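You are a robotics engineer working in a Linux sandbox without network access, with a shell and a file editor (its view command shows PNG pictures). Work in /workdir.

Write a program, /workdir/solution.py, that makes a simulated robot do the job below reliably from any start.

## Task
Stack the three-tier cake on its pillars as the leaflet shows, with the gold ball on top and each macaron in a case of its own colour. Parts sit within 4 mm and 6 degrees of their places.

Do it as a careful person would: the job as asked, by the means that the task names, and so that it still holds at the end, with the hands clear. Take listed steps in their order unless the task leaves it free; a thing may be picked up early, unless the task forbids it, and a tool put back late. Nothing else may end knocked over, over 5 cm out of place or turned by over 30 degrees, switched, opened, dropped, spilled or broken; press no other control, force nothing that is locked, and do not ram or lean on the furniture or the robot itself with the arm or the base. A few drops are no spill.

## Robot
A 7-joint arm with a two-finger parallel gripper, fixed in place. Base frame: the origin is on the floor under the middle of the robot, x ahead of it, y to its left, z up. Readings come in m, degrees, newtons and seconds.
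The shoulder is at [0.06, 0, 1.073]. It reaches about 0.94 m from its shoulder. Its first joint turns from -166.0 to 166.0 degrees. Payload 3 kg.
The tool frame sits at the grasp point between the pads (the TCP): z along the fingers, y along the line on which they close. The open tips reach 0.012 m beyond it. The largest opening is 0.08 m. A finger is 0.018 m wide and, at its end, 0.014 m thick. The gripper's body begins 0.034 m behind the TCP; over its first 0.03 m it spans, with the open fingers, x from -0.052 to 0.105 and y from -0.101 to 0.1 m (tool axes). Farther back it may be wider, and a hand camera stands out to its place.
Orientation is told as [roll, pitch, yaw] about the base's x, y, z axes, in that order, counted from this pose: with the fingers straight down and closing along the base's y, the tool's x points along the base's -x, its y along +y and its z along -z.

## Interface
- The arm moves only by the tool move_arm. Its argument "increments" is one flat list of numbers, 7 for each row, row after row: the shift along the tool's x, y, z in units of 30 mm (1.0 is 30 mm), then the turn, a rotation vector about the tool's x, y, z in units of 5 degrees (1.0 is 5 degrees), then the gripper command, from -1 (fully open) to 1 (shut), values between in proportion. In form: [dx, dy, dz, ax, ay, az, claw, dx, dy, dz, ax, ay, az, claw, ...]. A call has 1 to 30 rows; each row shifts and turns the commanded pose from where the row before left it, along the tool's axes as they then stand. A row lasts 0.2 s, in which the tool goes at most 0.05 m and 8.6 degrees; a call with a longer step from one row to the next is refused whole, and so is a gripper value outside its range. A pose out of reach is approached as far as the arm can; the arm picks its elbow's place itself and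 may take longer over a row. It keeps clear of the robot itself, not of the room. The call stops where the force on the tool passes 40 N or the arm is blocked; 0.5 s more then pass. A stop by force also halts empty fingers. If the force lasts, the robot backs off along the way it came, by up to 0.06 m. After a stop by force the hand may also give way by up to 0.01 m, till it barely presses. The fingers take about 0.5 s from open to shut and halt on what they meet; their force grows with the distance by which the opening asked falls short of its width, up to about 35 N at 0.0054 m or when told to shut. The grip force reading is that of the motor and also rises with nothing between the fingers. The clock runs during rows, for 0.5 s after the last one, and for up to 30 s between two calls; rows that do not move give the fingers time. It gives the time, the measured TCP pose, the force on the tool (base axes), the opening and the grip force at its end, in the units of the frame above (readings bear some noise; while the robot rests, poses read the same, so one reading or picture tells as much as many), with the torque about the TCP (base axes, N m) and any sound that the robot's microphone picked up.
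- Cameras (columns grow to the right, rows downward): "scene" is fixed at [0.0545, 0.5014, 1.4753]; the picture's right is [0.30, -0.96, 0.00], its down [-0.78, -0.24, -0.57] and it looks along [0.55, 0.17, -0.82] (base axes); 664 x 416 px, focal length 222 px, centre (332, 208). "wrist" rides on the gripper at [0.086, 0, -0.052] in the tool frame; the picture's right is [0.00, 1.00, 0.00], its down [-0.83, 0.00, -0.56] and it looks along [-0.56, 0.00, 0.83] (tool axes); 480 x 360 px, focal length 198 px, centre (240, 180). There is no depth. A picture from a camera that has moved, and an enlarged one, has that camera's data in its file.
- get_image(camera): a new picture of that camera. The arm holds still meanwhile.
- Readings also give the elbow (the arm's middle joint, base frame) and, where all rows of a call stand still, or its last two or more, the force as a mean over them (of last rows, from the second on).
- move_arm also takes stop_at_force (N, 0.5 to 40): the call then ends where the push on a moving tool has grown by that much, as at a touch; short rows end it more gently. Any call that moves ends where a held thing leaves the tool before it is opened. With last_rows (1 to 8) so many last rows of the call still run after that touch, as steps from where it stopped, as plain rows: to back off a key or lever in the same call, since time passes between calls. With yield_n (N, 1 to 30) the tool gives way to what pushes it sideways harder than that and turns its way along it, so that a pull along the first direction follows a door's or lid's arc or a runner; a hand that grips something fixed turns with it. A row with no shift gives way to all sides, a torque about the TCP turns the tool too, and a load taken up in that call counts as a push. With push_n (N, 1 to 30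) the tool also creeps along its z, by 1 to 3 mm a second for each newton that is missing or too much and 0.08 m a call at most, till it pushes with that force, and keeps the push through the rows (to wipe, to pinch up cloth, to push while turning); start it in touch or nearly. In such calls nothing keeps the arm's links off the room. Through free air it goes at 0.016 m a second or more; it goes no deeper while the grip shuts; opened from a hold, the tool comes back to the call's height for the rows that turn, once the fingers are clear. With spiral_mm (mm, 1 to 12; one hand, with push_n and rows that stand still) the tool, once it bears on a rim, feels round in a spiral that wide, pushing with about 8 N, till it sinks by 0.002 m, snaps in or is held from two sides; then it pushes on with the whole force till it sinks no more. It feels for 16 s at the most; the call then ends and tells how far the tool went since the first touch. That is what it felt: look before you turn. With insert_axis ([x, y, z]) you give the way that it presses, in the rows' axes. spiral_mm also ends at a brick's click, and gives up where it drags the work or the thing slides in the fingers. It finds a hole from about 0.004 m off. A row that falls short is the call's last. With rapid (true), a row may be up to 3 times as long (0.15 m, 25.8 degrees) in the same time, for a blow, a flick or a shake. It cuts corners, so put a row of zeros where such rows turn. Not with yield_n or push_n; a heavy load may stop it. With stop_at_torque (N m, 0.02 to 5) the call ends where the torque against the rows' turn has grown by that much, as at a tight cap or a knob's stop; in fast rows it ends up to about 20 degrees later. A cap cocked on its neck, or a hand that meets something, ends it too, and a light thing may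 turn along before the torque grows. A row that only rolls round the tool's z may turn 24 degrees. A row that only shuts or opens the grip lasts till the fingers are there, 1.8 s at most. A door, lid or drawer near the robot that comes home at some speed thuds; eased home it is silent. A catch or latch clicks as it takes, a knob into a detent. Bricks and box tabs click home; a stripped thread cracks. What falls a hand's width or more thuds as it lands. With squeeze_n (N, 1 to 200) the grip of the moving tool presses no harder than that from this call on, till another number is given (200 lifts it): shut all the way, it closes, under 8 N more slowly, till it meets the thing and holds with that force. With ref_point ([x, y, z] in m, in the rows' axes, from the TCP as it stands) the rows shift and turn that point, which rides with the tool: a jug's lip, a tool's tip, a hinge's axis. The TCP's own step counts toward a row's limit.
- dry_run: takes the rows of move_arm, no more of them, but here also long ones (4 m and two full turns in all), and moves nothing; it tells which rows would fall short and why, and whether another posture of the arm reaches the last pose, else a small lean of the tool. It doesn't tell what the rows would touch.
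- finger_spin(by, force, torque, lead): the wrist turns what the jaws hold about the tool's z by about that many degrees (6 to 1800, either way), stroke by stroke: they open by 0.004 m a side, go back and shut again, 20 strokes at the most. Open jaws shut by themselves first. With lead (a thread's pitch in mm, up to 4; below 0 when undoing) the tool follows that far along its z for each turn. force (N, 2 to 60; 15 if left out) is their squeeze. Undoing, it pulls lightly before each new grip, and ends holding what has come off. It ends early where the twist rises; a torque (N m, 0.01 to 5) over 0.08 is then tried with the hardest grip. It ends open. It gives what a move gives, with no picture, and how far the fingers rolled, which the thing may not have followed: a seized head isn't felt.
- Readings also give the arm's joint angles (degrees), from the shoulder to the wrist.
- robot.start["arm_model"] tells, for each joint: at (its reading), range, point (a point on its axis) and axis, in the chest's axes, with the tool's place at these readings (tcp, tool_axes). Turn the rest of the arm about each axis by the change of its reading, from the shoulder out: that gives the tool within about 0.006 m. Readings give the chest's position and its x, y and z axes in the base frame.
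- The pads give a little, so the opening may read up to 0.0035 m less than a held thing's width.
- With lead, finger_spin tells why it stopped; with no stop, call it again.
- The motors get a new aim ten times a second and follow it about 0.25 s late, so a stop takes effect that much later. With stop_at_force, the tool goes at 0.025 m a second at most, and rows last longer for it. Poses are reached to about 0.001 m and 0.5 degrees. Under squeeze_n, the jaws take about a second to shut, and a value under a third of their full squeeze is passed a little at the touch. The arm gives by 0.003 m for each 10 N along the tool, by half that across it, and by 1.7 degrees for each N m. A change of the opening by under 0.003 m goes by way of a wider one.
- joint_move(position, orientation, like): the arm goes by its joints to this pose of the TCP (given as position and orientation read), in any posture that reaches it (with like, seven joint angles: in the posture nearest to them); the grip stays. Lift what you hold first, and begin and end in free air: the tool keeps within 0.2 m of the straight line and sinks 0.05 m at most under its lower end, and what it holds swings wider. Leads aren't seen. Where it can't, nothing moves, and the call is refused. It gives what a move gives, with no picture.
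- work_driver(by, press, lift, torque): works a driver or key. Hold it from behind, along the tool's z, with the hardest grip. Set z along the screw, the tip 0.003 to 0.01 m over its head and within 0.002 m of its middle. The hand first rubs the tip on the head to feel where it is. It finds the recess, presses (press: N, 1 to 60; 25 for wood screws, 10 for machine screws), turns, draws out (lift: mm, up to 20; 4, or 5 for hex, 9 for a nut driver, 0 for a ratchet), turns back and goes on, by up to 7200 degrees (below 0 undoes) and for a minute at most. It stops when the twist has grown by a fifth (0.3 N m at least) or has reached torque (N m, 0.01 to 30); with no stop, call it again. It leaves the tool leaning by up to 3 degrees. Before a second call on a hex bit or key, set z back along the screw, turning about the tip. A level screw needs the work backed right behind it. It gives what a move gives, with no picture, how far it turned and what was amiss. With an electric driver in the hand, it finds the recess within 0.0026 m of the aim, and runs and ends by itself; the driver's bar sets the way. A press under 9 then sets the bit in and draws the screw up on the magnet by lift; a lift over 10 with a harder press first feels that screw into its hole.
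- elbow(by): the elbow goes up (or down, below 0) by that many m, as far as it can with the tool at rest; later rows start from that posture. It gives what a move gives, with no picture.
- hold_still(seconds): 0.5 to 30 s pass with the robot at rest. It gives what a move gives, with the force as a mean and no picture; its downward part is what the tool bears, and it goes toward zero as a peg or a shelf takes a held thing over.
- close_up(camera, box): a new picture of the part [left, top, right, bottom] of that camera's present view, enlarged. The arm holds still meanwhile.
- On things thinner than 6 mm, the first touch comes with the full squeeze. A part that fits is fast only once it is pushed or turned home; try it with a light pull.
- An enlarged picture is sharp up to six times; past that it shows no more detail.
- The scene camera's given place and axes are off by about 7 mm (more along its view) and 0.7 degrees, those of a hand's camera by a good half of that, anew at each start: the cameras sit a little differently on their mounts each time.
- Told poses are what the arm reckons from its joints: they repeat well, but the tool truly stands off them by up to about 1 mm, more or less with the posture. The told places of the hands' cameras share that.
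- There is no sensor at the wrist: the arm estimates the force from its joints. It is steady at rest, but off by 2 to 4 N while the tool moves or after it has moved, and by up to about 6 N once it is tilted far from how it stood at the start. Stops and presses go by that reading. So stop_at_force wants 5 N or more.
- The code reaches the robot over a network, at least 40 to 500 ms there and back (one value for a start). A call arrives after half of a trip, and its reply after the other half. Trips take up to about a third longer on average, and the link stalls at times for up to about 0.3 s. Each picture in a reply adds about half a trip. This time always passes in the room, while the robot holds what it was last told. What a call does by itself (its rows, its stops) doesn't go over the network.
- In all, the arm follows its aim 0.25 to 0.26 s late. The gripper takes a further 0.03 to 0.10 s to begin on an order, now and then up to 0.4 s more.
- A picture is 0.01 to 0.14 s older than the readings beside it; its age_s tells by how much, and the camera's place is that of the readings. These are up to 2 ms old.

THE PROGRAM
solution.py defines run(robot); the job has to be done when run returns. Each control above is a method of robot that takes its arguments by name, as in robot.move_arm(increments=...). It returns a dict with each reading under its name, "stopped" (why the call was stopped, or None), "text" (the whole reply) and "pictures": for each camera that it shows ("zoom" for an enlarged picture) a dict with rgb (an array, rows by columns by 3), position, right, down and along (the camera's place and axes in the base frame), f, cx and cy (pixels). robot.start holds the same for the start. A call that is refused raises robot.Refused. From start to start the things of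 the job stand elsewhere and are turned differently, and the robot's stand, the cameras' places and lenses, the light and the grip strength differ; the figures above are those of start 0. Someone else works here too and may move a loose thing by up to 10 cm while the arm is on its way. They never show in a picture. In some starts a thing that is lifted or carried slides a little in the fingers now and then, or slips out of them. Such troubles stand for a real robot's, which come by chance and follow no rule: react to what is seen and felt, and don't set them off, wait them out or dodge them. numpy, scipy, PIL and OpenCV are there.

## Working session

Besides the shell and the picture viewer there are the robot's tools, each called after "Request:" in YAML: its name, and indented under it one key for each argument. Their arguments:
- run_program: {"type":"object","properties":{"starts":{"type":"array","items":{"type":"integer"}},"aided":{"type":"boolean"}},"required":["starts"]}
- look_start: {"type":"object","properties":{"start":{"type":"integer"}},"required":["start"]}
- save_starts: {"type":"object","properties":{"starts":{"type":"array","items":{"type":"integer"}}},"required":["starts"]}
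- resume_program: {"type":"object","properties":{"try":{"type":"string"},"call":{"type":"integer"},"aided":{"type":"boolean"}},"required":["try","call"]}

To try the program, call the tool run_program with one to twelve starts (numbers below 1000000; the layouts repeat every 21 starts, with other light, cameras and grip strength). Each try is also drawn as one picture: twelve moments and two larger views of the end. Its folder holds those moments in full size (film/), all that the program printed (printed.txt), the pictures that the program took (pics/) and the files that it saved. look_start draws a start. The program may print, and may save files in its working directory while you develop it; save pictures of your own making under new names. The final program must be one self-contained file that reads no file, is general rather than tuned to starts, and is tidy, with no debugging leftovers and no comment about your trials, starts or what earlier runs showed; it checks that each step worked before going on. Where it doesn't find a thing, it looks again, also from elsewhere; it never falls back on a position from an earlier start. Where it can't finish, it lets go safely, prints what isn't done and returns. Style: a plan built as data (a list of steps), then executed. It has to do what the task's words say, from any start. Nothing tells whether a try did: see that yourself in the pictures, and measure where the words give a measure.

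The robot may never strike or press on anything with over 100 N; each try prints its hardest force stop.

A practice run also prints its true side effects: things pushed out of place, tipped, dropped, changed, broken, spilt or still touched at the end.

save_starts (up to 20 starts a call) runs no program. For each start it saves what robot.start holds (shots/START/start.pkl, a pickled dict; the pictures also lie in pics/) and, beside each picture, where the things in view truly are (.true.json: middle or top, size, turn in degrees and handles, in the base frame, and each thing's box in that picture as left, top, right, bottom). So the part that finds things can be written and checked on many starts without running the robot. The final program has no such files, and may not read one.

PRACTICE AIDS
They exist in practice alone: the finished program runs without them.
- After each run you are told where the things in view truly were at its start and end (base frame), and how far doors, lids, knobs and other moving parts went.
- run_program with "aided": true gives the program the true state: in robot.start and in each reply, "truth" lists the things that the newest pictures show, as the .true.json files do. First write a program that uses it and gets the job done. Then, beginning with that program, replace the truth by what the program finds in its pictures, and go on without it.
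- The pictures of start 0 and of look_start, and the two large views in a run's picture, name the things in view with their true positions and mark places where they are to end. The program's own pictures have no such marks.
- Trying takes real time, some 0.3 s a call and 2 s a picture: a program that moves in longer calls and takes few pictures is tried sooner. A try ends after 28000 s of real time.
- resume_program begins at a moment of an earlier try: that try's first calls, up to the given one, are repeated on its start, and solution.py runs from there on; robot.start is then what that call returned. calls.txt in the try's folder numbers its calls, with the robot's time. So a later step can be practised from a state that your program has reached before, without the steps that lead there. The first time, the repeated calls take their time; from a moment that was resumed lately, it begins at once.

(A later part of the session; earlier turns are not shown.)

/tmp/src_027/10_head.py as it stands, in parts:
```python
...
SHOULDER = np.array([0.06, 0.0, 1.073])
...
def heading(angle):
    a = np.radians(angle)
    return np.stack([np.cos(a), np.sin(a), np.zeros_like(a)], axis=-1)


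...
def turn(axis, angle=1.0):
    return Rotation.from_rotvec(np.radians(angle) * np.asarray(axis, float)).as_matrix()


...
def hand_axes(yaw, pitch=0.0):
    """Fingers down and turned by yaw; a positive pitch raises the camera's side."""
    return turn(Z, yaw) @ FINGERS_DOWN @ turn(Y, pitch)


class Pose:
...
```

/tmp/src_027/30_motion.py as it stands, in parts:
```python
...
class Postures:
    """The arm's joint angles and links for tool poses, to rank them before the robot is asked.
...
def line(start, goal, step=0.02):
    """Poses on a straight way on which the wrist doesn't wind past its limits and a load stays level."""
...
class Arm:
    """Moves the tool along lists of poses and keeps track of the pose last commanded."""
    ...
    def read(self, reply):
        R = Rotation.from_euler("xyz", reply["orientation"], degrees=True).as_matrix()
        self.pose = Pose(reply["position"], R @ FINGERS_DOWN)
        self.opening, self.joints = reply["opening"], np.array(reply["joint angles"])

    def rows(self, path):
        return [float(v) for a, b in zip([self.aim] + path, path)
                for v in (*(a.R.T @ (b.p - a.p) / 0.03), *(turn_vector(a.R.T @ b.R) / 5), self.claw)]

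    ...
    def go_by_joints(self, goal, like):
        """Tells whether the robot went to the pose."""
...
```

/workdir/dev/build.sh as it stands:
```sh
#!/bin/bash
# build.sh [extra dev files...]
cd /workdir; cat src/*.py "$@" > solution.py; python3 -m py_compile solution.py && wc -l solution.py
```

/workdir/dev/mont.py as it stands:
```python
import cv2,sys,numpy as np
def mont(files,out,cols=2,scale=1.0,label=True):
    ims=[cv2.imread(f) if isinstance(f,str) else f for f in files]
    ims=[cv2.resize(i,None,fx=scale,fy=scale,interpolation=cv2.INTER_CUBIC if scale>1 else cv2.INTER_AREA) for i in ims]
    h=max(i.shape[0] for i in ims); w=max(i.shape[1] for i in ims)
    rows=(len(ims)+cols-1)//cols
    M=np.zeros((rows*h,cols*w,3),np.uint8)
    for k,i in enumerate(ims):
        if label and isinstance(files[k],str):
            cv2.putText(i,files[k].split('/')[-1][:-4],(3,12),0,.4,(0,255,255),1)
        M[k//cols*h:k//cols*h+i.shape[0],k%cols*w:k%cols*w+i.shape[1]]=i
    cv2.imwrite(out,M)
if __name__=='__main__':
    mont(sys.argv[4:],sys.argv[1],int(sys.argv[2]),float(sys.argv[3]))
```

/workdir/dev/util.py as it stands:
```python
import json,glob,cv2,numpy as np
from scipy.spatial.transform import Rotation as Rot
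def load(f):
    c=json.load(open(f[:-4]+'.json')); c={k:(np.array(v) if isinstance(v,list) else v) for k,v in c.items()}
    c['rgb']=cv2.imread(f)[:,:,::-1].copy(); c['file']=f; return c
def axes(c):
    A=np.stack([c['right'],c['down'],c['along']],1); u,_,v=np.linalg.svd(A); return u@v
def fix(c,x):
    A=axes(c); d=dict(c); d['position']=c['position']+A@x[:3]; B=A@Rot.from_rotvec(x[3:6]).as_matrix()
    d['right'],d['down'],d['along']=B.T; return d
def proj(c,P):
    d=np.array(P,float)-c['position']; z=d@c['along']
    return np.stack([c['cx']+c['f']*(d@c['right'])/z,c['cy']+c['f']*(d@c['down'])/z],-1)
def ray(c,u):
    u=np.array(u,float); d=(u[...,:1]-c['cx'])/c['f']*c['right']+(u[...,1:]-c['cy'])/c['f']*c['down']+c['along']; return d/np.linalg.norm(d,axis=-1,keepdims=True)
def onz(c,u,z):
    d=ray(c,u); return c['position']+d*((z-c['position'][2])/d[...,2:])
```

```bash
cd /workdir; ls runs | tail -20; for d in runs/028*; do echo "=== $d"; grep -n -E "slide|choose_grips|grasp|TROUBLE|dry:|==" $d/log.txt | cut -c1-260 | awk '{k=$0; sub(/^[0-9]+:\[[0-9]+ p[0-9]+\] /,"",k); if (k==last) {c++} else { if (c) print "   (x" c ")"; print $0; c=0}; last=k}' | head -70; done | cut -c1-230 | head -230
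```

```text
026_start65
026_start67
026_start69
026_start70
026_start71
027_start10
027_start11
027_start12
027_start13
027_start14
027_start15
027_start16
027_start17
027_start18
027_start19
028_start33
028_start34
028_start36
028_start39
028_start40
=== runs/028_start33
2:[52 p16] == yellow macaron into case 1 0
4:[56 p18] choose_grips 6 [563.8   6.4 769.8] r 0.50 q [ 1. -0. 47.  0.] lean 19 (0.1)
15:[86 p24] == middle tier onto the long pillars 0
17:[91 p26] choose_grips 0  (0.0)
18:[91 p26] slides_to_edge 0 from [-357.4  302.7    0. ] yaw 74 to None (0.0)
19:[91 p26] slides_to_edge 21 from [-357.4  302.7    0. ] yaw 74 to [-387.4   46.5    0. ] yaw 74 grip -117 (1.7)
21:[95 p28] slides_to_edge 11 from [-224.7   95.4    0. ] yaw 0 to [-389.7   27.     0. ] yaw 0 grip 23 (1.4)
24:[108 p30] slide top tier to [-220.2   81.1    0. ] [211.9 408.7 773. ] r 0.44 q [ 70. -19.  24. -32.] lean 10 real q [ 69.1  12.5   2.1 143.9 -15.4  30.8 -35.6] (0.4)
27:[116 p34] choose_grips 0  (0.0)
28:[116 p34] slides_to_edge 9 from [-357.1  302.7    0. ] yaw 74 to [-402.1   46.5    0. ] yaw 74 grip -117 (0.5)
31:[127 p36] grasp [223.8 582.5 772.3] r 0.61 q [  74.  -48.   22. -170.] lean 20 real q [60.0, 38.0, 14.6, 115.0, -60.2, 28.6, -163.1] open 5.6 (0.4)
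35:[136 p38] slide middle tier to [-402.1   46.5    0. ] [ 11.  432.6 772.1] r 0.44 q [  96.  -60.   23. -133.] lean 20 real q [  70.6    7.1   28.   147.8  -47.4   31.8 -146.5] (0.8)
37:[141 p40] choose_grips 2 [ 24.8 420.9 763.9] r 0.42 q [125. -84.  90. -92.] lean 90 (0.0)
38:[142 p40]    dry: would fall short: row 11, 12, 13, 14 (row 11: the arm would meet the robot's body; short by 0.016 m and 12.0 degrees; no clear posture reaches the last pose from here; it does with the tool turned by 
39:[143 p40]    dry: would fall short: row 11, 12, 13, 14, 15 (row 11: the arm would meet the robot's body; short by 0.004 m and 4.0 degrees; no clear posture reaches the last pose from here; it does with the tool turned 
40:[144 p40]    dry: would fall short: row 16, 17, 18 (row 16: the arm would meet the robot's body; short by 0.004 m and 0.0 degrees; no clear posture reaches the last pose from here; it does with the tool turned by [-5.0
41:[145 p40]    dry: would fall short: row 11, 12, 13, 14, 15 (row 11: the arm would meet the robot's body; short by 0.004 m and 4.0 degrees; no clear posture reaches the last pose from here; it does with the tool turned 
42:[146 p40]    dry: would fall short: row 10 (row 10: the arm would meet the robot's body; short by 0.016 m and 10.0 degrees; no clear posture reaches the last pose from here; it does with the tool turned by [-5.0, 9.0, 
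43:[147 p40]    dry: would fall short: row 11, 12 (row 11: the arm would meet the robot's body; short by 0.016 m and 10.0 degrees; no clear posture reaches the last pose from here; it does with the tool turned by [-5.0, 9
44:[148 p40]    dry: would fall short: row 12, 13 (row 12: the arm would meet the robot's body; short by 0.018 m and 12.0 degrees; no clear posture reaches the last pose from here; it does with the tool turned by [-5.0, 9
45:[149 p40]    dry: would fall short: row 16, 17 (row 16: the arm would meet the robot's body; short by 0.011 m and 0.0 degrees; no clear posture reaches the last pose from here; it does with the tool turned by [-5.0, 9.
46:[150 p40]    dry: would fall short: row 12, 13 (row 12: the arm would meet the robot's body; short by 0.018 m and 12.0 degrees; no clear posture reaches the last pose from here; it does with the tool turned by [-5.0, 9
47:[151 p40]    dry: would fall short: row 7, 8, 9, 10, 11, 12, 13, 14, 15 (row 7: joint 6 at its end (1 is at the shoulder); short by 0.011 m and 9.0 degrees; no clear posture reaches the last pose from here; it does wit
48:[152 p40]    dry: would fall short: row 8, 9, 10, 11, 12, 13, 14, 15, 16 (row 8: joint 4, 6 at its end (1 is at the shoulder); short by 0.012 m and 12.0 degrees; no clear posture reaches the last pose from here; it doe
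49:[153 p40]    dry: would fall short: row 9, 10, 11, 12, 13, 14, 15, 16, 17, 18, 19, 20 (row 9: joint 6 at its end (1 is at the shoulder); short by 0.005 m and 5.0 degrees; no clear posture reaches the last pose from her
50:[154 p40]    dry: would fall short: row 8, 9, 10, 11, 12, 13, 14, 15, 16 (row 8: joint 4, 6 at its end (1 is at the shoulder); short by 0.012 m and 12.0 degrees; no clear posture reaches the last pose from here; it doe
51:[154 p40] travel TROUBLE NoWay there is no clear way to the next pose
52:[154 p40] reach_for TROUBLE NoWay there is no clear way to the next pose
53:[154 p40] grasp TROUBLE NoWay there is no clear way to the next pose
54:[157 p40] == middle tier onto the long pillars 1
56:[161 p42] choose_grips 0  (0.0)
57:[161 p42] slides_to_edge 3 from [-401.6   46.1    0. ] yaw 74 to [-371.6   46.5    0. ] yaw 74 grip -95 (0.3)
60:[172 p44] grasp [ 26.5 403.5 772.2] r 0.40 q [ 90. -87.  15.  45.] lean 20 real q [82.9, 19.6, 7.2, 147.2, -90.8, 17.1, 48.1] open 7.0 (0.4)
64:[181 p46] slide middle tier to [-371.6   46.5    0. ] [ 48.2 382.7 772.1] r 0.38 q [ 87. -92.  15.  48.] lean 20 real q [ 79.4  -1.    9.2 160.1 -64.6  16.7  21.2] (1.0)
66:[185 p48] choose_grips 2 [ 47.9 401.1 764.2] r 0.40 q [123. -86.  90. -89.] lean 90 (0.0)
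67:[186 p48]    dry: would fall short: row 25, 26, 27, 28, 29 (row 25: the arm would meet the robot's body; short by 0.004 m and 7.0 degrees; no clear posture reaches the last pose from here; it does with the tool turned 
68:[187 p48]    dry: would fall short: row 26, 27, 28, 29, 30 (row 26: the arm would meet the robot's body; short by 0.003 m and 7.0 degrees; no clear posture reaches the last pose from here; it does with the tool turned 
69:[188 p48]    dry: would fall short: row 27, 28, 29, 30 (row 27: the arm would meet the robot's body; short by 0.003 m and 0.0 degrees; no clear posture reaches the last pose from here; it does with the tool turned by [
70:[189 p48]    dry: would fall short: row 26, 27, 28, 29, 30 (row 26: the arm would meet the robot's body; short by 0.003 m and 7.0 degrees; no clear posture reaches the last pose from here; it does with the tool turned 
71:[190 p48]    dry: would fall short: row 25, 26, 27, 28 (row 25: the arm would meet the robot's body; short by 0.003 m and 6.0 degrees; no clear posture reaches the last pose from here; it does with the tool turned by [
72:[191 p48]    dry: would fall short: row 26, 27, 28, 29 (row 26: the arm would meet the robot's body; short by 0.003 m and 6.0 degrees; no clear posture reaches the last pose from here; it does with the tool turned by [
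73:[192 p48]    dry: would fall short: row 28, 29, 30 (row 28: the arm would meet the robot's body; short by 0.009 m and 0.0 degrees; no clear posture reaches the last pose from here; it does with the tool turned by [-7.0
74:[193 p48]    dry: would fall short: row 26, 27, 28, 29 (row 26: the arm would meet the robot's body; short by 0.003 m and 6.0 degrees; no clear posture reaches the last pose from here; it does with the tool turned by [
75:[194 p48]    dry: would fall short: row 10, 11, 12, 13, 14 (row 10: the arm would meet the robot's body; short by 0.004 m and 4.0 degrees; no clear posture reaches the last pose from here; it does with the tool turned 
76:[195 p48]    dry: would fall short: row 11, 12, 13, 14, 15 (row 11: the arm would meet the robot's body; short by 0.005 m and 5.0 degrees; no clear posture reaches the last pose from here; it does with the tool turned 
77:[196 p48]    dry: would fall short: row 15, 16, 17, 18 (row 15: the arm would meet the robot's body; short by 0.003 m and 0.0 degrees; no clear posture reaches the last pose from here; it does with the tool turned by [
78:[197 p48]    dry: would fall short: row 11, 12, 13, 14, 15 (row 11: the arm would meet the robot's body; short by 0.005 m and 5.0 degrees; no clear posture reaches the last pose from here; it does with the tool turned 
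79:[198 p48]    dry: would fall short: row 10 (row 10: the arm would meet the robot's body; short by 0.019 m and 14.0 degrees; no clear posture reaches the last pose from here; it does with the tool turned by [0.0, 0.0, -
80:[199 p48]    dry: would fall short: row 11, 12 (row 11: the arm would meet the robot's body; short by 0.019 m and 14.0 degrees; no clear posture reaches the last pose from here; it does with the tool turned by [0.0, 0.
81:[200 p48]    dry: would fall short: row 11, 12, 13 (row 11: the arm would meet the robot's body; short by 0.004 m and 3.0 degrees; no clear posture reaches the last pose from here; it does with the tool turned by [0.0,
82:[201 p48]    dry: would fall short: row 15, 16, 17 (row 15: the arm would meet the robot's body; short by 0.009 m and 0.0 degrees; no clear posture reaches the last pose from here; it does with the tool turned by [0.0,
83:[202 p48]    dry: would fall short: row 11, 12, 13 (row 11: the arm would meet the robot's body; short by 0.004 m and 3.0 degrees; no clear posture reaches the last pose from here; it does with the tool turned by [0.0,
84:[202 p48] travel TROUBLE NoWay there is no clear way to the next pose
85:[202 p48] reach_for TROUBLE NoWay there is no clear way to the next pose
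86:[202 p48] grasp TROUBLE NoWay there is no clear way to the next pose
87:[205 p48] == middle tier onto the long pillars 2
89:[209 p50] choose_grips 0  (0.0)
90:[209 p50] slides_to_edge 0 from [-371.5   48.4    0. ] yaw 74 to None (0.1)
91:[209 p50] slides_to_edge 3 from [-371.5   48.4    0. ] yaw 74 to [-326.5   46.5    0. ] yaw 82 grip -4 (0.4)
93:[213 p52] slides_to_edge 11 from [-276.   241.2    0. ] yaw 0 to [-441.   27.    0.] yaw 0 grip 52 (1.5)
96:[227 p54] slide top tier to [-271.4  227.     0. ] [287.6 438.6 775.7] r 0.49 q [ 61.  16.  33. -18.] lean 12 real q [ 66.1  18.4  -5.  133.   15.9  38.6 -17.4] (0.4)
99:[235 p58] choose_grips 0  (0.0)
100:[235 p58] slides_to_edge 3 from [-371.7   48.8    0. ] yaw 74 to [-326.7   46.5    0. ] yaw 67 grip -5 (0.4)
103:[246 p60] grasp [168.3 374.7 773. ] r 0.39 q [ 78.  87.  15. -47.] lean 20 real q [76.0, 18.1, 2.3, 149.4, 89.6, 14.6, -50.4] open 5.6 (0.4)
107:[255 p62] slide middle tier to [-326.7   46.5    0. ] [189.7 334.5 772.1] r 0.36 q [ 73.  95.  15. -53.] lean 20 real q [ 71.6  -3.9   0.6 163.7  65.5  16.5 -22.8] (0.9)
109:[259 p64] choose_grips 1 [ 74.7 379.4 763.8] r 0.38 q [121. -81.  90. -89.] lean 90 (0.0)
110:[260 p64]    dry: would fall short: row 20, 21, 22, 23 (row 20: the arm would meet the robot's body; short by 0.009 m and 13.0 degrees; no clear posture reaches the last pose from here; it does with the tool turned by 
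   (x1)
112:[262 p64]    dry: would fall short: row 26, 27, 28 (row 26: the arm would meet the robot's body; short by 0.019 m and 0.0 degrees; no clear posture reaches the last pose from here; it does with the tool turned by [-5.0
113:[263 p64]    dry: would fall short: row 20, 21, 22, 23 (row 20: the arm would meet the robot's body; short by 0.009 m and 13.0 degrees; no clear posture reaches the last pose from here; it does with the tool turned by 
=== runs/028_start34
2:[50 p16] == yellow macaron into case 2 0
4:[54 p18] choose_grips 6 [758.9 388.9 763.4] r 0.80 q [  31.  -23.   44. -108.] lean 19 (0.1)
14:[82 p24] == middle tier onto the long pillars 0
16:[86 p26] choose_grips 0  (0.0)
17:[86 p26] slides_to_edge 0 from [-323.5  254.1    0. ] yaw 9 to None (0.0)
18:[86 p26] slides_to_edge 45 from [-323.5  254.1    0. ] yaw 9 to [-338.5   46.5    0. ] yaw 2 grip -92 (2.6)
20:[91 p28] slides_to_edge 20 from [-176.6   52.9    0. ] yaw 0 to [-251.6   27.     0. ] yaw 0 grip 19 (2.4)
22:[95 p29] reach_for TROUBLE Trouble it is no longer where it was
23:[95 p29] slide TROUBLE Trouble it is no longer where it was
24:[98 p29] == middle tier onto the long pillars 1
26:[102 p31] choose_grips 0  (0.0)
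27:[102 p31] slides_to_edge 0 from [-323.5  253.8    0. ] yaw 10 to None (0.0)
28:[102 p31] slides_to_edge 45 from [-323.5  253.8    0. ] yaw 10 to [-338.5   46.5    0. ] yaw 2 grip -92 (2.6)
30:[106 p33] slides_to_edge 21 from [-175.5   57.     0. ] yaw -0 to [-265.5   27.     0. ] yaw -0 grip 19 (2.8)
33:[120 p35] slide top tier to [-165.8   45.6    0. ] [ 64.7 502.6 773.9] r 0.50 q [  88.  -31.   15. -183.] lean 9 real q [  76.9   19.1   11.9  136.4  -31.4   22.9 -183.5] (0.4)
36:[128 p39] choose_grips 0  (0.0)
37:[128 p39] slides_to_edge 18 from [-323.4  254.     0. ] yaw 9 to [-353.4   46.5    0. ] yaw 2 grip -92 (1.0)
41:[140 p41] grasp [ 71.1 652.6 772.2] r 0.65 q [ 89. -43.  21.  -5.] lean 20 real q [110.4, 43.8, -20.5, 111.2, -7.5, 15.0, -29.3] open 5.3 (0.5)
45:[149 p43] slide middle tier to [-353.4   46.5    0. ] [-103.1  534.8  771.4] r 0.56 q [108. -48.  26.  26.] lean 20 real q [143.8  24.3 -33.2 128.9 -14.8  27.    1.8] (1.0)
47:[154 p45] choose_grips 4 [-97.7 544.7 763.9] r 0.57 q [128. -83.  92.  69.] lean 90 (0.0)
50:[165 p47] grasp [-98.2 545.3 763.1] r 0.57 q [128. -83.  92.  70.] lean 90 real q [126.0, 56.9, 2.0, 102.6, -84.9, 93.6, 69.9] open 14.0 (0.5)
58:[183 p49] == top tier onto the short pillars 0
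61:[195 p53] choose_grips 0  (0.0)
62:[195 p53] slides_to_edge 5 from [-167.6   48.5    0. ] yaw -23 to [-197.6   27.     0. ] yaw -23 grip 36 (0.6)
65:[209 p55] slide top tier to [-197.6   27.     0. ] [120.2 450.2 775.2] r 0.45 q [ 81. -28.  18. -63.] lean 8 real q [ 76.   12.8   5.1 144.9 -22.   24.2 -69.4] (0.4)
68:[219 p59] choose_grips 1 [ 10.7 437.8 763. ] r 0.44 q [125. -79.  92.  83.] lean 90 (0.0)
69:[220 p59]    dry: would fall short: row 13, 14, 15, 16, 17 (row 13: the arm would meet the robot's body; short by 0.016 m and 14.0 degrees; another posture of the arm reaches the last pose)
70:[221 p59]    dry: would fall short: row 12, 13, 14, 15, 16, 17, 18, 19, 20 (row 12: joint 5 at its end (1 is at the shoulder); short by 0.014 m and 14.0 degrees; another posture of the arm reaches the last pose)
71:[222 p59]    dry: would fall short: row 20 (row 20: the arm would meet the robot's body; short by 0.013 m and 0.0 degrees; another posture of the arm reaches the last pose)
72:[223 p59]    dry: would fall short: row 13, 14, 15, 16, 17, 18, 19, 20, 21 (row 13: joint 2, 5 at its end (1 is at the shoulder); short by 0.014 m and 15.0 degrees; another posture of the arm reaches the last pose)
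73:[223 p59] travel TROUBLE NoWay there is no clear way to the next pose
74:[223 p59] reach_for TROUBLE NoWay there is no clear way to the next pose
75:[223 p59] grasp TROUBLE NoWay there is no clear way to the next pose
76:[226 p59] == top tier onto the short pillars 1
79:[236 p63] choose_grips 0  (0.0)
80:[236 p63] slides_to_edge 0 from [-196.9   27.8    0. ] yaw -21 to None (0.3)
81:[236 p63] slides_to_edge 20 from [-196.9   27.8    0. ] yaw -21 to [-256.9   27.     0. ] yaw -21 grip 0 (2.6)
83:[241 p65] slides_to_edge 45 from [-373.5  182.5    0. ] yaw 2 to [-358.5   46.5    0. ] yaw 2 grip -100 (2.3)
86:[252 p67] grasp [ 34.8 632.1 771.4] r 0.63 q [ 89.  20.  53. -51.] lean 20 real q [98.1, 46.4, -10.8, 94.7, 29.8, 55.3, -56.0] open 6.6 (0.5)
90:[261 p69] slide middle tier to [-362.7  172.1    0. ] [115.4 727.5 771.4] r 0.73 q [ 82.  15.  73. -50.] lean 20 real q [ 88.3  59.  -11.5  57.7  24.5  79.5 -52.6] (0.8)
94:[275 p75] choose_grips 3 [ 10.4 438.7 763.1] r 0.44 q [125. -78.  92. -97.] lean 90 (0.0)
97:[286 p77] grasp [ 10.4 438.5 763.2] r 0.44 q [125. -78.  92. -97.] lean 91 real q [124.1, 48.9, 0.1, 123.8, -78.2, 92.1, -97.0] open 13.6 (0.3)
=== runs/028_start36
2:[49 p16] == teal macaron into case 1 0
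4:[53 p18] choose_grips 6 [493.8 111.8 769.2] r 0.45 q [15. -1. 41.  0.] lean 19 (0.1)
15:[83 p24] == middle tier onto the long pillars 0
17:[88 p26] choose_grips 0  (0.0)
18:[88 p26] slides_to_edge 0 from [-343.9  289.8    0. ] yaw 20 to None (0.0)
19:[88 p26] slides_to_edge 45 from [-343.9  289.8    0. ] yaw 20 to [-388.9   46.5    0. ] yaw 20 grip -104 (3.0)
21:[92 p28] slides_to_edge 20 from [-224.6   80.2    0. ] yaw 0 to [-314.6   27.     0. ] yaw 0 grip 31 (2.2)
24:[106 p30] slide top tier to [-216.    67.9    0. ] [ 91.1 487.6 772.2] r 0.49 q [ 87. -15.  29. -33.] lean 10 real q [ 98.9  19.5 -10.1 133.   -6.   35.2 -39.6] (0.4)
27:[114 p34] choose_grips 0  (0.0)
28:[114 p34] slides_to_edge 15 from [-343.6  290.3    0. ] yaw 20 to [-388.6   46.5    0. ] yaw 20 grip -104 (1.1)
31:[125 p36] grasp [129.6 646.9 772.2] r 0.65 q [  84.  -41.   25. -180.] lean 20 real q [79.0, 41.8, 5.4, 107.0, -46.7, 26.5, -176.7] open 7.3 (0.5)
35:[134 p38] slide middle tier to [-388.6   46.5    0. ] [-74.4 505.5 771.3] r 0.52 q [ 106.  -51.   25. -148.] lean 20 real q [  94.9   17.2   12.5  132.5  -44.1   34.4 -156. ] (0.9)
37:[138 p40] choose_grips 6 [-64.5 506.9 763.6] r 0.52 q [ 128.  -87.   91. -103.] lean 90 (0.0)
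40:[149 p42] grasp [-64.9 506.4 763.1] r 0.52 q [ 128.  -87.   91. -104.] lean 90 real q [124.0, 51.9, 3.3, 114.8, -89.0, 92.9, -103.5] open 13.8 (0.5)
48:[167 p44] == top tier onto the short pillars 0
51:[177 p48] choose_grips 0  (0.0)
52:[177 p48] slides_to_edge 2 from [-217.    67.6    0. ] yaw -36 to [-232.   27.    0.] yaw -36 grip 70 (0.4)
55:[190 p50] slide top tier to [-232.   27.    0.] [150.4 449.9 773.9] r 0.46 q [  79.   -0.   15. -126.] lean 0 real q [  90.1   13.9  -11.1  144.4    6.8   21.9 -131.9] (0.4)
58:[200 p54] choose_grips 2 [ 45.7 398.  763. ] r 0.40 q [124. -83.  90.  90.] lean 90 (0.0)
59:[201 p54]    dry: would fall short: row 12, 13, 14, 15, 16, 17, 18, 19, 20, 21 (row 12: joint 2, 5 at its end (1 is at the shoulder); short by 0.007 m and 8.0 degrees; no clear posture reaches the last pose from here; 
60:[202 p54]    dry: would fall short: row 15, 16, 17, 18, 19, 20, 21, 22, 23 (row 15: joint 2, 5 at its end (1 is at the shoulder); short by 0.007 m and 11.0 degrees; no clear posture reaches the last pose from here; it 
61:[203 p54]    dry: would fall short: row 14, 15, 16, 17, 18, 19, 21, 22, 23, 24, 25 (row 14: joint 2, 5 at its end (1 is at the shoulder); short by 0.004 m and 4.0 degrees; no clear posture reaches the last pose from he
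62:[204 p54]    dry: would fall short: row 16, 17, 18, 19, 20, 21, 22, 23 (row 16: joint 2, 5 at its end (1 is at the shoulder); short by 0.006 m and 13.0 degrees; no clear posture reaches the last pose from here; it does
63:[205 p54]    dry: would fall short: row 13, 14, 15, 16, 17, 18, 19 (row 13: joint 2, 5 at its end (1 is at the shoulder); short by 0.007 m and 10.0 degrees; another posture of the arm reaches the last pose)
64:[206 p54]    dry: would fall short: row 16, 17, 18, 19, 20, 21, 22, 23, 24, 25 (row 16: joint 2, 5 at its end (1 is at the shoulder); short by 0.007 m and 14.0 degrees; another posture of the arm reaches the last pose)
65:[207 p54]    dry: would fall short: row 15 (row 15: joint 5 at its end (1 is at the shoulder); short by 0.003 m and 3.0 degrees; another posture of the arm reaches the last pose)
66:[208 p54]    dry: would fall short: row 17, 18, 19, 20, 21, 22, 23, 24, 25 (row 17: joint 2, 5 at its end (1 is at the shoulder); short by 0.007 m and 16.0 degrees; another posture of the arm reaches the last pose)
67:[208 p54] travel TROUBLE NoWay there is no clear way to the next pose
68:[208 p54] reach_for TROUBLE NoWay there is no clear way to the next pose
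69:[208 p54] grasp TROUBLE NoWay there is no clear way to the next pose
70:[211 p54] == top tier onto the short pillars 1
73:[221 p58] choose_grips 0  (0.0)
74:[221 p58] slides_to_edge 0 from [-230.7   26.5    0. ] yaw -34 to None (0.4)
75:[221 p58] slides_to_edge 20 from [-230.7   26.5    0. ] yaw -34 to [-290.7   27.     0. ] yaw -34 grip -0 (1.7)
77:[225 p60] slides_to_edge 45 from [-354.8  213.7    0. ] yaw 20 to [-384.8   46.5    0. ] yaw 20 grip -104 (3.4)
81:[237 p62] grasp [ 69.  591.2 771.5] r 0.59 q [ 86.  22.  48. -52.] lean 20 real q [92.7, 40.4, -7.6, 105.6, 28.6, 49.7, -55.8] open 7.6 (0.5)
85:[246 p64] slide middle tier to [-345.6  201.8    0. ] [209.5 671.1 771.3] r 0.69 q [ 74.  15.  65. -55.] lean 20 real q [ 81.8  49.2 -11.4  75.2  23.1  73.  -57.5] (1.0)
89:[260 p70] choose_grips 2 [ 45.6 398.  763.1] r 0.40 q [124. -83.  90. -90.] lean 90 (0.0)
90:[261 p70]    dry: would fall short: row 14, 15, 16, 17, 18 (row 14: the arm would meet the robot's body; short by 0.019 m and 10.0 degrees; no clear posture reaches the last pose from here; it does with the tool turned
91:[262 p70]    dry: would fall short: row 16, 17, 18, 19, 20 (row 16: the arm would meet the robot's body; short by 0.017 m and 12.0 degrees; no clear posture reaches the last pose from here; it does with the tool turned
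92:[263 p70]    dry: would fall short: row 18, 19, 20, 21, 22 (row 18: the arm would meet the robot's body; short by 0.005 m and 5.0 degrees; no clear posture reaches the last pose from here; it does with the tool turned 
93:[264 p70]    dry: would fall short: row 14, 15, 16, 17, 18 (row 14: the arm would meet the robot's body; short by 0.019 m and 10.0 degrees; no clear posture reaches the last pose from here; it does with the tool turned
94:[265 p70]    dry: would fall short: row 15, 16, 17, 18 (row 15: the arm would meet the robot's body; short by 0.016 m and 12.0 degrees; no clear posture reaches the last pose from here; it does with the tool turned by 
95:[266 p70]    dry: would fall short: row 18, 19, 20, 21 (row 18: the arm would meet the robot's body; short by 0.005 m and 5.0 degrees; no clear posture reaches the last pose from here; it does with the tool turned by [
98:[277 p72] grasp [ 40.2 411.2 762.9] r 0.41 q [122. -70.  93. -97.] lean 90 real q [127.2, 48.6, -5.3, 124.6, -67.8, 89.0, -98.1] open 13.8 (0.9)
=== runs/028_start39
2:[50 p16] == teal macaron into case 1 0
4:[54 p18] choose_grips 6 [537.4 235.1 767.9] r 0.53 q [26. -1. 35. -3.] lean 9 (0.1)
15:[84 p24] == gold ball into the top tier 0
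17:[88 p26] choose_grips 0  (0.0)
18:[88 p26] choose_grips 6 [702.3 537.7 761.6] r 0.84 q [  40.    1.   47. -182.] lean 14 (0.9)
20:[96 p27] grasp [702.6 537.9 760.3] r 0.84 q [  40.    0.   47. -181.] lean 14 real q [37.6, 79.4, 5.7, 39.1, -6.7, 47.7, -179.5] open 30.4 (0.1)
28:[115 p31] choose_grips 3 [744.3 -16.6 761.3] r 0.68 q [-10.  29.  87.  40.] lean 40 (0.0)
30:[123 p32] grasp [745.1 -16.3 759.9] r 0.69 q [-10.  29.  88.  40.] lean 41 real q [-2.3, 71.6, -14.6, 51.5, 42.3, 91.0, 36.4] open 30.6 (0.1)
36:[136 p34] lower TROUBLE Trouble the arm was stopped: stopped in row 18: the arm was blocked; the commanded pose is now the measured one
37:[136 p34] put_down TROUBLE Trouble the arm was stopped: stopped in row 18: the arm was blocked; the commanded pose is now the measured one
38:[138 p34] == gold ball into the top tier 1
40:[140 p34] travel TROUBLE NoWay there is no clear way to the next pose
41:[140 p34] put_down TROUBLE NoWay there is no clear way to the next pose
42:[141 p34] == gold ball into the top tier 2
44:[143 p34] travel TROUBLE NoWay there is no clear way to the next pose
45:[143 p34] put_down TROUBLE NoWay there is no clear way to the next pose
46:[144 p34] == gold ball into the top tier 3
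48:[146 p34] travel TROUBLE NoWay there is no clear way to the next pose
49:[146 p34] put_down TROUBLE NoWay there is no clear way to the next pose
50:[147 p34] == gold ball into the top tier 0
52:[149 p34] travel TROUBLE NoWay there is no clear way to the next pose
53:[149 p34] put_down TROUBLE NoWay there is no clear way to the next pose
54:[150 p34] == gold ball into the top tier 1
56:[152 p34] travel TROUBLE NoWay there is no clear way to the next pose
57:[152 p34] put_down TROUBLE NoWay there is no clear way to the next pose
58:[153 p34] == gold ball into the top tier 2
60:[155 p34] travel TROUBLE NoWay there is no clear way to the next pose
61:[155 p34] put_down TROUBLE NoWay there is no clear way to the next pose
62:[156 p34] == gold ball into the top tier 3
64:[158 p34] travel TROUBLE NoWay there is no clear way to the next pose
65:[158 p34] put_down TROUBLE NoWay there is no clear way to the next pose
=== runs/028_start40
2:[50 p16] == pink macaron into case 3 0
4:[55 p18] choose_grips 0  (0.1)
5:[55 p18] choose_grips 3 [785.6 455.9 765.8] r 0.86 q [ 31.  24.  38. -73.] lean 27 (4.8)
11:[68 p20] travel TROUBLE Slipped it slipped from the fingers
12:[68 p20] put_down TROUBLE Slipped it slipped from the fingers
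13:[68 p20] TROUBLE Slipped it slipped from the fingers 
14:[71 p20] == pink macaron into case 3 1
16:[85 p25] choose_grips 6 [600.1 386.3 764.1] r 0.66 q [32. 16. 58. 36.] lean 19 (0.1)
25:[113 p31] == middle tier onto the long pillars 0
27:[117 p33] choose_grips 0  (0.0)
28:[117 p33] slides_to_edge 0 from [-265.7  281.4    0. ] yaw 6 to None (0.0)
29:[117 p33] slides_to_edge 39 from [-265.7  281.4    0. ] yaw 6 to [-355.7   46.5    0. ] yaw 6 grip -118 (2.4)
31:[122 p35] slides_to_edge 17 from [-463.8  229.9    0. ] yaw 0 to [-358.8   27.     0. ] yaw 0 grip 117 (1.8)
34:[136 p37] slide top tier to [-454.3  218.3    0. ] [142.  674.6 775.7] r 0.68 q [ 85. -15.  48.  -7.] lean 12 real q [ 86.7  41.3  -2.   93.5 -12.3  50.8  -9.1] (0.4)
37:[144 p41] choose_grips 0  (0.0)
38:[144 p41] slides_to_edge 24 from [-266.   281.2    0. ] yaw 6 to [-281.    46.5    0. ] yaw 6 grip -118 (2.1)
41:[155 p43] grasp [229.  619.3 773.2] r 0.64 q [ 75. -42.  26.   5.] lean 20 real q [86.8, 41.0, -11.6, 110.4, -27.2, 21.6, -4.1] open 5.6 (0.6)
45:[164 p45] slide middle tier to [-281.    46.5    0. ] [ 51.4 463.9 772.1] r 0.46 q [ 91. -60.  22.  41.] lean 20 real q [116.5   9.8 -23.1 145.4 -38.7  25.4  20.5] (1.3)
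47:[169 p47] choose_grips 4 [ 71.6 443.4 764.3] r 0.44 q [ 116. -101.   90.   91.] lean 90 (0.0)
50:[180 p49] grasp [ 71.7 443.2 763.1] r 0.44 q [ 116. -101.   90.   92.] lean 90 real q [113.1, 45.3, 2.3, 136.4, -102.6, 92.1, 91.3] open 13.9 (0.5)
58:[198 p51] == top tier onto the short pillars 0
61:[208 p55] choose_grips 0  (0.0)
62:[208 p55] slides_to_edge 1 from [-451.1  219.3    0. ] yaw -12 to [-436.1   27.     0. ] yaw -12 grip 94 (0.1)
66:[223 p57] slide top tier to [-436.1   27.     0. ] [ 47.6 631.5 774.7] r 0.63 q [  91.   -0.   33. -138.] lean 0 real q [  64.    38.6   28.4  106.1  -26.1   42.  -122.5] (0.4)
69:[234 p61] choose_grips 6 [-35.7 551.6 763.7] r 0.56 q [ 122.  -96.   89. -104.] lean 90 (0.0)
72:[245 p63] grasp [-36.2 550.9 763.3] r 0.56 q [ 122.  -96.   89. -105.] lean 90 real q [124.2, 52.8, -3.0, 112.7, -94.2, 86.9, -104.5] open 13.8 (0.3)
```

```bash
cd /workdir; cat dev/off.py
```

```text
import sys,glob,json,time,pickle; sys.path.insert(0,'/workdir/dev')
for f in sorted(glob.glob('/workdir/src/[1-8]*.py')): exec(compile(open(f).read(),f,'exec'))
import util
from mont import mont
np.set_printoptions(precision=4,suppress=True,linewidth=170)
def truth0(s): return json.load(open(f'/workdir/shots/{s}/pics/000_scene.true.json'))['things']
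def canvas(view,scale=1): return cv2.resize(np.uint8(view.rgb[:,:,::-1]),None,fx=scale,fy=scale,interpolation=cv2.INTER_CUBIC)
def overlay(view,shape,pose,scale=1,col=(0,255,0),im=None,solids=()):
    if im is None: im=canvas(view,scale)
    for e in Gauge(shape,[view],solids).edges(pose):
        for u in view.project(pose(e.points)): cv2.circle(im,tuple(np.int32(((u+.5)*scale-.5)*8)),5,col,-1,cv2.LINE_AA,3)
    return im
def survey_views(s):
    cal=pickle.load(open('/workdir/dev/cals.pkl','rb'))[s]
    lens=Lens(cal[2]); lens.mount=Pose(cal[0],cal[1])
    fs=sorted(glob.glob(f'/workdir/runs/009_start{s}/pics/*.png'))
    V=[View(util.load(f),lens,.08) for f in fs[1:]]
    return V,upright(cal[3],cal[4])

SHAPES={s.name:s for s in [*MACARONS.values(),LONG,SHORT,BOTTOM,MIDDLE,TOP,BALL,RACK]}
class Rec:
    def __init__(s,d):
        s.d=d; r=pickle.load(open(d+'/rec.pkl','rb')); s.items=r['items']; s.truth=r['truth']; s.start=r.get('start')
        s.files=[f for f in sorted(glob.glob(d+'/pics/*.png'),key=lambda f:int(f.split('/')[-1].split('_')[0])) if not f.split('/')[-1].startswith('000')]
    def lens(s,snap):
        l=Lens(snap['white']); l.mount=Pose(*snap['mount']); return l
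    def view(s,n,snap,opening=None): return View(util.load(s.files[n]),s.lens(snap),snap['opening'] if opening is None else opening)
    def un(s,x,snap):
        if isinstance(x,list): return [s.un(y,snap) for y in x]
        if isinstance(x,tuple):
            if x[0]=='view': return s.view(x[1],snap,x[2])
            if x[0]=='pose': return Pose(*x[1])
            if x[0]=='thing': return Thing(SHAPES[x[1]],Pose(*x[2]))
            if x[0]=='shape': return SHAPES[x[1]]
        return x
    def scene(s,snap):
        sc=Scene.__new__(Scene); sc.counter=snap['counter']; sc.fixtures=[]; sc.covered=[]
        for k,d in snap['fixtures']:
            f=globals()[k].__new__(globals()[k]); f.__dict__.update(d)
            if k=='Block': f.corners=Pose(f.centre,f.axes)(box_skin(*zip(-f.half,f.half),1.0)); sc.fixtures.append(f)
        sc.scene_camera=Drum(Pose([0,3,3]),.05,0,.1); sc.cases=snap.get('cases') or next((i['result'] for i in s.items if i['name']=='survey' and 'result' in i),[])
        for g in ('built','racked','loose'): setattr(sc,g,[Thing(SHAPES[n],Pose(*p)) for n,p in snap[g]])
        sc.front,sc.side=(snap.get(k) and Pose(*snap[k]) for k in ('front','side'))
        return sc
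    def true(s,n,shape,near):
        T=[t for t in s.truth[n] if t['name']==shape.name.replace('gold ','chocolate ')]
        return min(T,key=lambda t:np.linalg.norm(np.array(t['centre'])-near)) if T else None
def sheet(ims,cols,out='/tmp/m.png',scale=1):
    ims=[cv2.resize(i,None,fx=scale,fy=scale,interpolation=cv2.INTER_AREA) for i in ims]
    while len(ims)%cols: ims.append(ims[0]*0)
    cv2.imwrite(out,np.vstack([np.hstack(ims[i:i+cols]) for i in range(0,len(ims),cols)]))
np.set_printoptions(precision=0,suppress=True)
class RB:
    def __init__(s,st): s.start=st
def mk(R,sn,s):
    job=Job(RB(pickle.load(open(f'shots/{s}/start.pkl','rb')))); job.scene=job.hand.scene=R.scene(sn)
    job.arm.aim=Pose(*sn['aim']); job.arm.pose=Pose(*sn['pose']); job.arm.opening=sn['opening']
    if sn['held']: job.hand.held=Thing(SHAPES[sn['held'][0][0]],Pose(*sn['held'][0][1]))
    job.hand.lens=R.lens(sn)
    return job
```

```bash
cd /workdir; cat > dev/x_pole.py <<'EOF'
import re
def run(robot):
    arm=Arm(robot); out=[]
    def level(x,y,z,d,side): return Pose([x,y,z],turn(Z,d-90)@turn(X,-90)@hand_axes(side))
    for side in (0,180):
        g=level(.15,.5,.98,0,side)
        g=min([level(.2,.45,1.0,d,side) for d in (200,)],key=lambda p:0)
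        ok=arm.go_by_joints(g,Postures([g]).angles[0]); print(side,ok,arm.joints,Postures([g]).angles[0])
        for d in (165,180,195,210,225,240):
            for z in (.763,.82):
                for r in (.36,.40,.44,.48,.52,.58):
                    a=level(*(SHOULDER+r*heading(70))[:2],z,d,side)
                    first=line(arm.aim,a,.1)
                    first=[first[k] for k in np.unique(np.linspace(0,len(first)-1,6).round().astype(int))]
                    path=first+[level(*(SHOULDER+r*heading(az))[:2],z,d,side) for az in np.arange(72.5,131,2.5)]
                    try: t=robot.dry_run(increments=arm.rows(path[:30]))['text']
                    except robot.Refused as e: t='refused '+str(e)
                    out.append((side,d,z,r,len(first),[(p.p,p.R) for p in path],t))
    import pickle; pickle.dump(out,open('pole.pkl','wb'))
EOF
dev/build.sh dev/x_pole.py; python3 - <<'EOF'
exec(open('/workdir/dev/off.py').read())
np.set_printoptions(precision=2,suppress=True)
def level(x,y,z,d,side): return Pose([x,y,z],turn(Z,d-90)@turn(X,-90)@hand_axes(side))
for d in (165,180,195,210,225,240,255):
  for side in (0,180):
    p=level(.025,.42,.764,d,side); P=Postures([p]); print(d,side,p.axis,P.angles[0],P.links[0,-2],P.strain)
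p=level(.2,.45,1.0,200,0); print(Postures([p]).angles)
EOF
```

```text
2312 solution.py
165 0 [ 0.97 -0.26 -0.  ] [118.27  55.7    0.   104.64 -48.44 103.34  75.41] [-0.18  0.45  0.85] [0.2]
165 180 [ 0.97 -0.26 -0.  ] [ 118.27   55.7     0.    104.64  -48.44  103.34 -104.59] [-0.18  0.45  0.85] [0.2]
180 0 [ 1. -0. -0.] [121.36  51.84   0.   114.39 -59.38  97.12  78.18] [-0.18  0.4   0.85] [0.34]
180 180 [ 1. -0. -0.] [ 121.36   51.84    0.    114.39  -59.38   97.12 -101.82] [-0.18  0.4   0.85] [0.34]
195 0 [ 0.97  0.26 -0.  ] [123.51  48.56   0.   123.58 -71.65  92.49  82.54] [-0.17  0.35  0.85] [0.51]
195 180 [ 0.97  0.26 -0.  ] [123.51  48.56   0.   123.58 -71.65  92.49 -97.46] [-0.17  0.35  0.85] [0.51]
210 0 [ 0.87  0.5  -0.  ] [124.58  46.05   0.   132.03 -85.43  90.15  88.09] [-0.16  0.31  0.85] [0.78]
210 180 [ 0.87  0.5  -0.  ] [124.58  46.05   0.   132.03 -85.43  90.15 -91.91] [-0.16  0.31  0.85] [0.78]
225 0 [ 0.71  0.71 -0.  ] [ 124.27   44.48    0.    139.7  -100.7    90.78   94.11] [-0.13  0.28  0.85] [inf]
225 180 [ 0.71  0.71 -0.  ] [ 124.27   44.48    0.    139.7  -100.7    90.78  -85.89] [-0.13  0.28  0.85] [inf]
240 0 [ 0.5   0.87 -0.  ] [ 121.87   43.94    0.    146.65 -117.72   94.97   99.36] [-0.09  0.25  0.85] [inf]
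240 180 [ 0.5   0.87 -0.  ] [ 121.87   43.94    0.    146.65 -117.72   94.97  -80.64] [-0.09  0.25  0.85] [inf]
255 0 [ 0.26  0.97 -0.  ] [ 115.56   44.32    0.    152.76 -138.16  102.89  101.29] [-0.05  0.22  0.85] [inf]
255 180 [ 0.26  0.97 -0.  ] [ 115.56   44.32    0.    152.76 -138.16  102.89  -78.71] [-0.05  0.22  0.85] [inf]
[[  97.36    2.84    0.    150.31 -101.32   84.33   63.71]]
```

```bash
cd /workdir; sed -i 's/for d in (165,180,195,210,225,240):/for d in (180,195,210,225,240):/' dev/x_pole.py; dev/build.sh dev/x_pole.py
```

```text
2312 solution.py
```

Request:
run_program:
  starts: [33,36]
  aided: true

```text
start 33: the program ran to its end; ended at 17 s after 122 calls; force stops 0; side effects: none; picture: runs/029_start33/film.png
truly, at the start (base frame, m): middle tier middle [0.301, 0.608, 0.774], turned -62.0 degrees; top tier middle [0.192, 0.44, 0.77], turned -15.0 degrees; long pillar middle [0.767, 0.301, 0.801], turned 145.0 degrees; long pillar middle [0.805, 0.275, 0.801], turned 145.0 degrees; long pillar middle [0.842, 0.248, 0.801], turned 145.0 degrees; long pillar middle [0.88, 0.222, 0.801], turned 145.0 degrees; short pillar middle [0.736, 0.257, 0.792], turned 145.0 degrees; short pillar middle [0.773, 0.231, 0.792], turned 145.0 degrees; short pillar middle [0.811, 0.204, 0.792], turned 145.0 degrees; short pillar middle [0.849, 0.178, 0.792], turned 145.0 degrees; chocolate ball middle [0.694, -0.098, 0.751], turned -9.0 degrees; teal macaron middle [0.504, 0.047, 0.756], turned -133.0 degrees; yellow macaron middle [0.562, 0.007, 0.757], turned 168.0 degrees; pink macaron middle [0.624, -0.033, 0.757], turned 12.0 degrees; teal macaron middle [0.831, 0.036, 0.752], turned 81.0 degrees; yellow macaron middle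 [0.563, 0.088, 0.757], turned -175.0 degrees
truly, at the end (base frame, m): middle tier middle [0.301, 0.608, 0.774], turned -62.0 degrees; top tier middle [0.192, 0.44, 0.77], turned -15.0 degrees; long pillar middle [0.767, 0.301, 0.801], turned 145.0 degrees; long pillar middle [0.805, 0.275, 0.801], turned 145.0 degrees; long pillar middle [0.842, 0.248, 0.801], turned 145.0 degrees; long pillar middle [0.88, 0.222, 0.801], turned 145.0 degrees; short pillar middle [0.736, 0.257, 0.792], turned 145.0 degrees; short pillar middle [0.773, 0.231, 0.792], turned 145.0 degrees; short pillar middle [0.811, 0.204, 0.792], turned 145.0 degrees; short pillar middle [0.849, 0.178, 0.792], turned 145.0 degrees; chocolate ball middle [0.694, -0.098, 0.751], turned -9.0 degrees; teal macaron middle [0.504, 0.047, 0.756], turned -133.0 degrees; yellow macaron middle [0.562, 0.007, 0.757], turned 168.0 degrees; pink macaron middle [0.624, -0.033, 0.757], turned 12.0 degrees; teal macaron middle [0.831, 0.036, 0.752], turned 81.0 degrees; yellow macaron middle [0.563, 0.088, 0.757], turned -175.0 degrees
0 True [  84.     3.1   13.   150.3 -102.1   84.9   63.9] [  97.35824508    2.83850651    0.          150.30843676 -101.31576828
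   84.32662275   63.70946526]
180 True [  80.5    3.    16.4  150.4 -102.4   84.9 -116.2] [  97.35824508    2.83850651    0.          150.30843676 -101.31576828
   84.32662275 -116.29053474]

start 36: the program ran to its end; ended at 30 s after 122 calls; force stops 0; side effects: none; picture: runs/029_start36/film.png
truly, at the start (base frame, m): middle tier middle [0.202, 0.69, 0.774], turned 64.0 degrees; top tier middle [0.025, 0.558, 0.77], turned 94.0 degrees; long pillar middle [0.573, 0.342, 0.801], turned 134.0 degrees; long pillar middle [0.605, 0.309, 0.801], turned 134.0 degrees; long pillar middle [0.637, 0.276, 0.801], turned 134.0 degrees; long pillar middle [0.669, 0.243, 0.801], turned 134.0 degrees; short pillar middle [0.534, 0.305, 0.792], turned 134.0 degrees; short pillar middle [0.566, 0.272, 0.792], turned 134.0 degrees; short pillar middle [0.598, 0.238, 0.792], turned 134.0 degrees; short pillar middle [0.63, 0.205, 0.792], turned 134.0 degrees; chocolate ball middle [0.618, 0.096, 0.753], turned 179.0 degrees; teal macaron middle [0.766, 0.091, 0.752], turned -93.0 degrees; yellow macaron middle [0.436, 0.076, 0.752], turned 132.0 degrees; pink macaron middle [0.734, 0.287, 0.752], turned -112.0 degrees; teal macaron middle [0.494, 0.112, 0.757], turned 144.0 degrees; yellow macaron middle [0.637, 0.388, 0.752], turned 17.0 degrees
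truly, at the end (base frame, m): middle tier middle [0.202, 0.69, 0.774], turned 64.0 degrees; top tier middle [0.025, 0.558, 0.77], turned 94.0 degrees; long pillar middle [0.573, 0.342, 0.801], turned 134.0 degrees; long pillar middle [0.605, 0.309, 0.801], turned 134.0 degrees; long pillar middle [0.637, 0.276, 0.801], turned 134.0 degrees; long pillar middle [0.669, 0.243, 0.801], turned 134.0 degrees; short pillar middle [0.534, 0.305, 0.792], turned 134.0 degrees; short pillar middle [0.566, 0.272, 0.792], turned 134.0 degrees; short pillar middle [0.598, 0.238, 0.792], turned 134.0 degrees; short pillar middle [0.63, 0.205, 0.792], turned 134.0 degrees; chocolate ball middle [0.618, 0.096, 0.753], turned 179.0 degrees; teal macaron middle [0.766, 0.091, 0.752], turned -93.0 degrees; yellow macaron middle [0.436, 0.076, 0.752], turned 132.0 degrees; pink macaron middle [0.734, 0.287, 0.752], turned -112.0 degrees; teal macaron middle [0.494, 0.112, 0.757], turned 144.0 degrees; yellow macaron middle [0.637, 0.388, 0.752], turned 17.0 degrees
0 True [  86.7    3.    10.3  150.3 -102.    84.7   63.6] [  97.35824508    2.83850651    0.          150.30843676 -101.31576828
   84.32662275   63.70946526]
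180 True [  82.8    3.1   14.1  150.4 -102.2   85.  -116. ] [  97.35824508    2.83850651    0.          150.30843676 -101.31576828
   84.32662275 -116.29053474]
```

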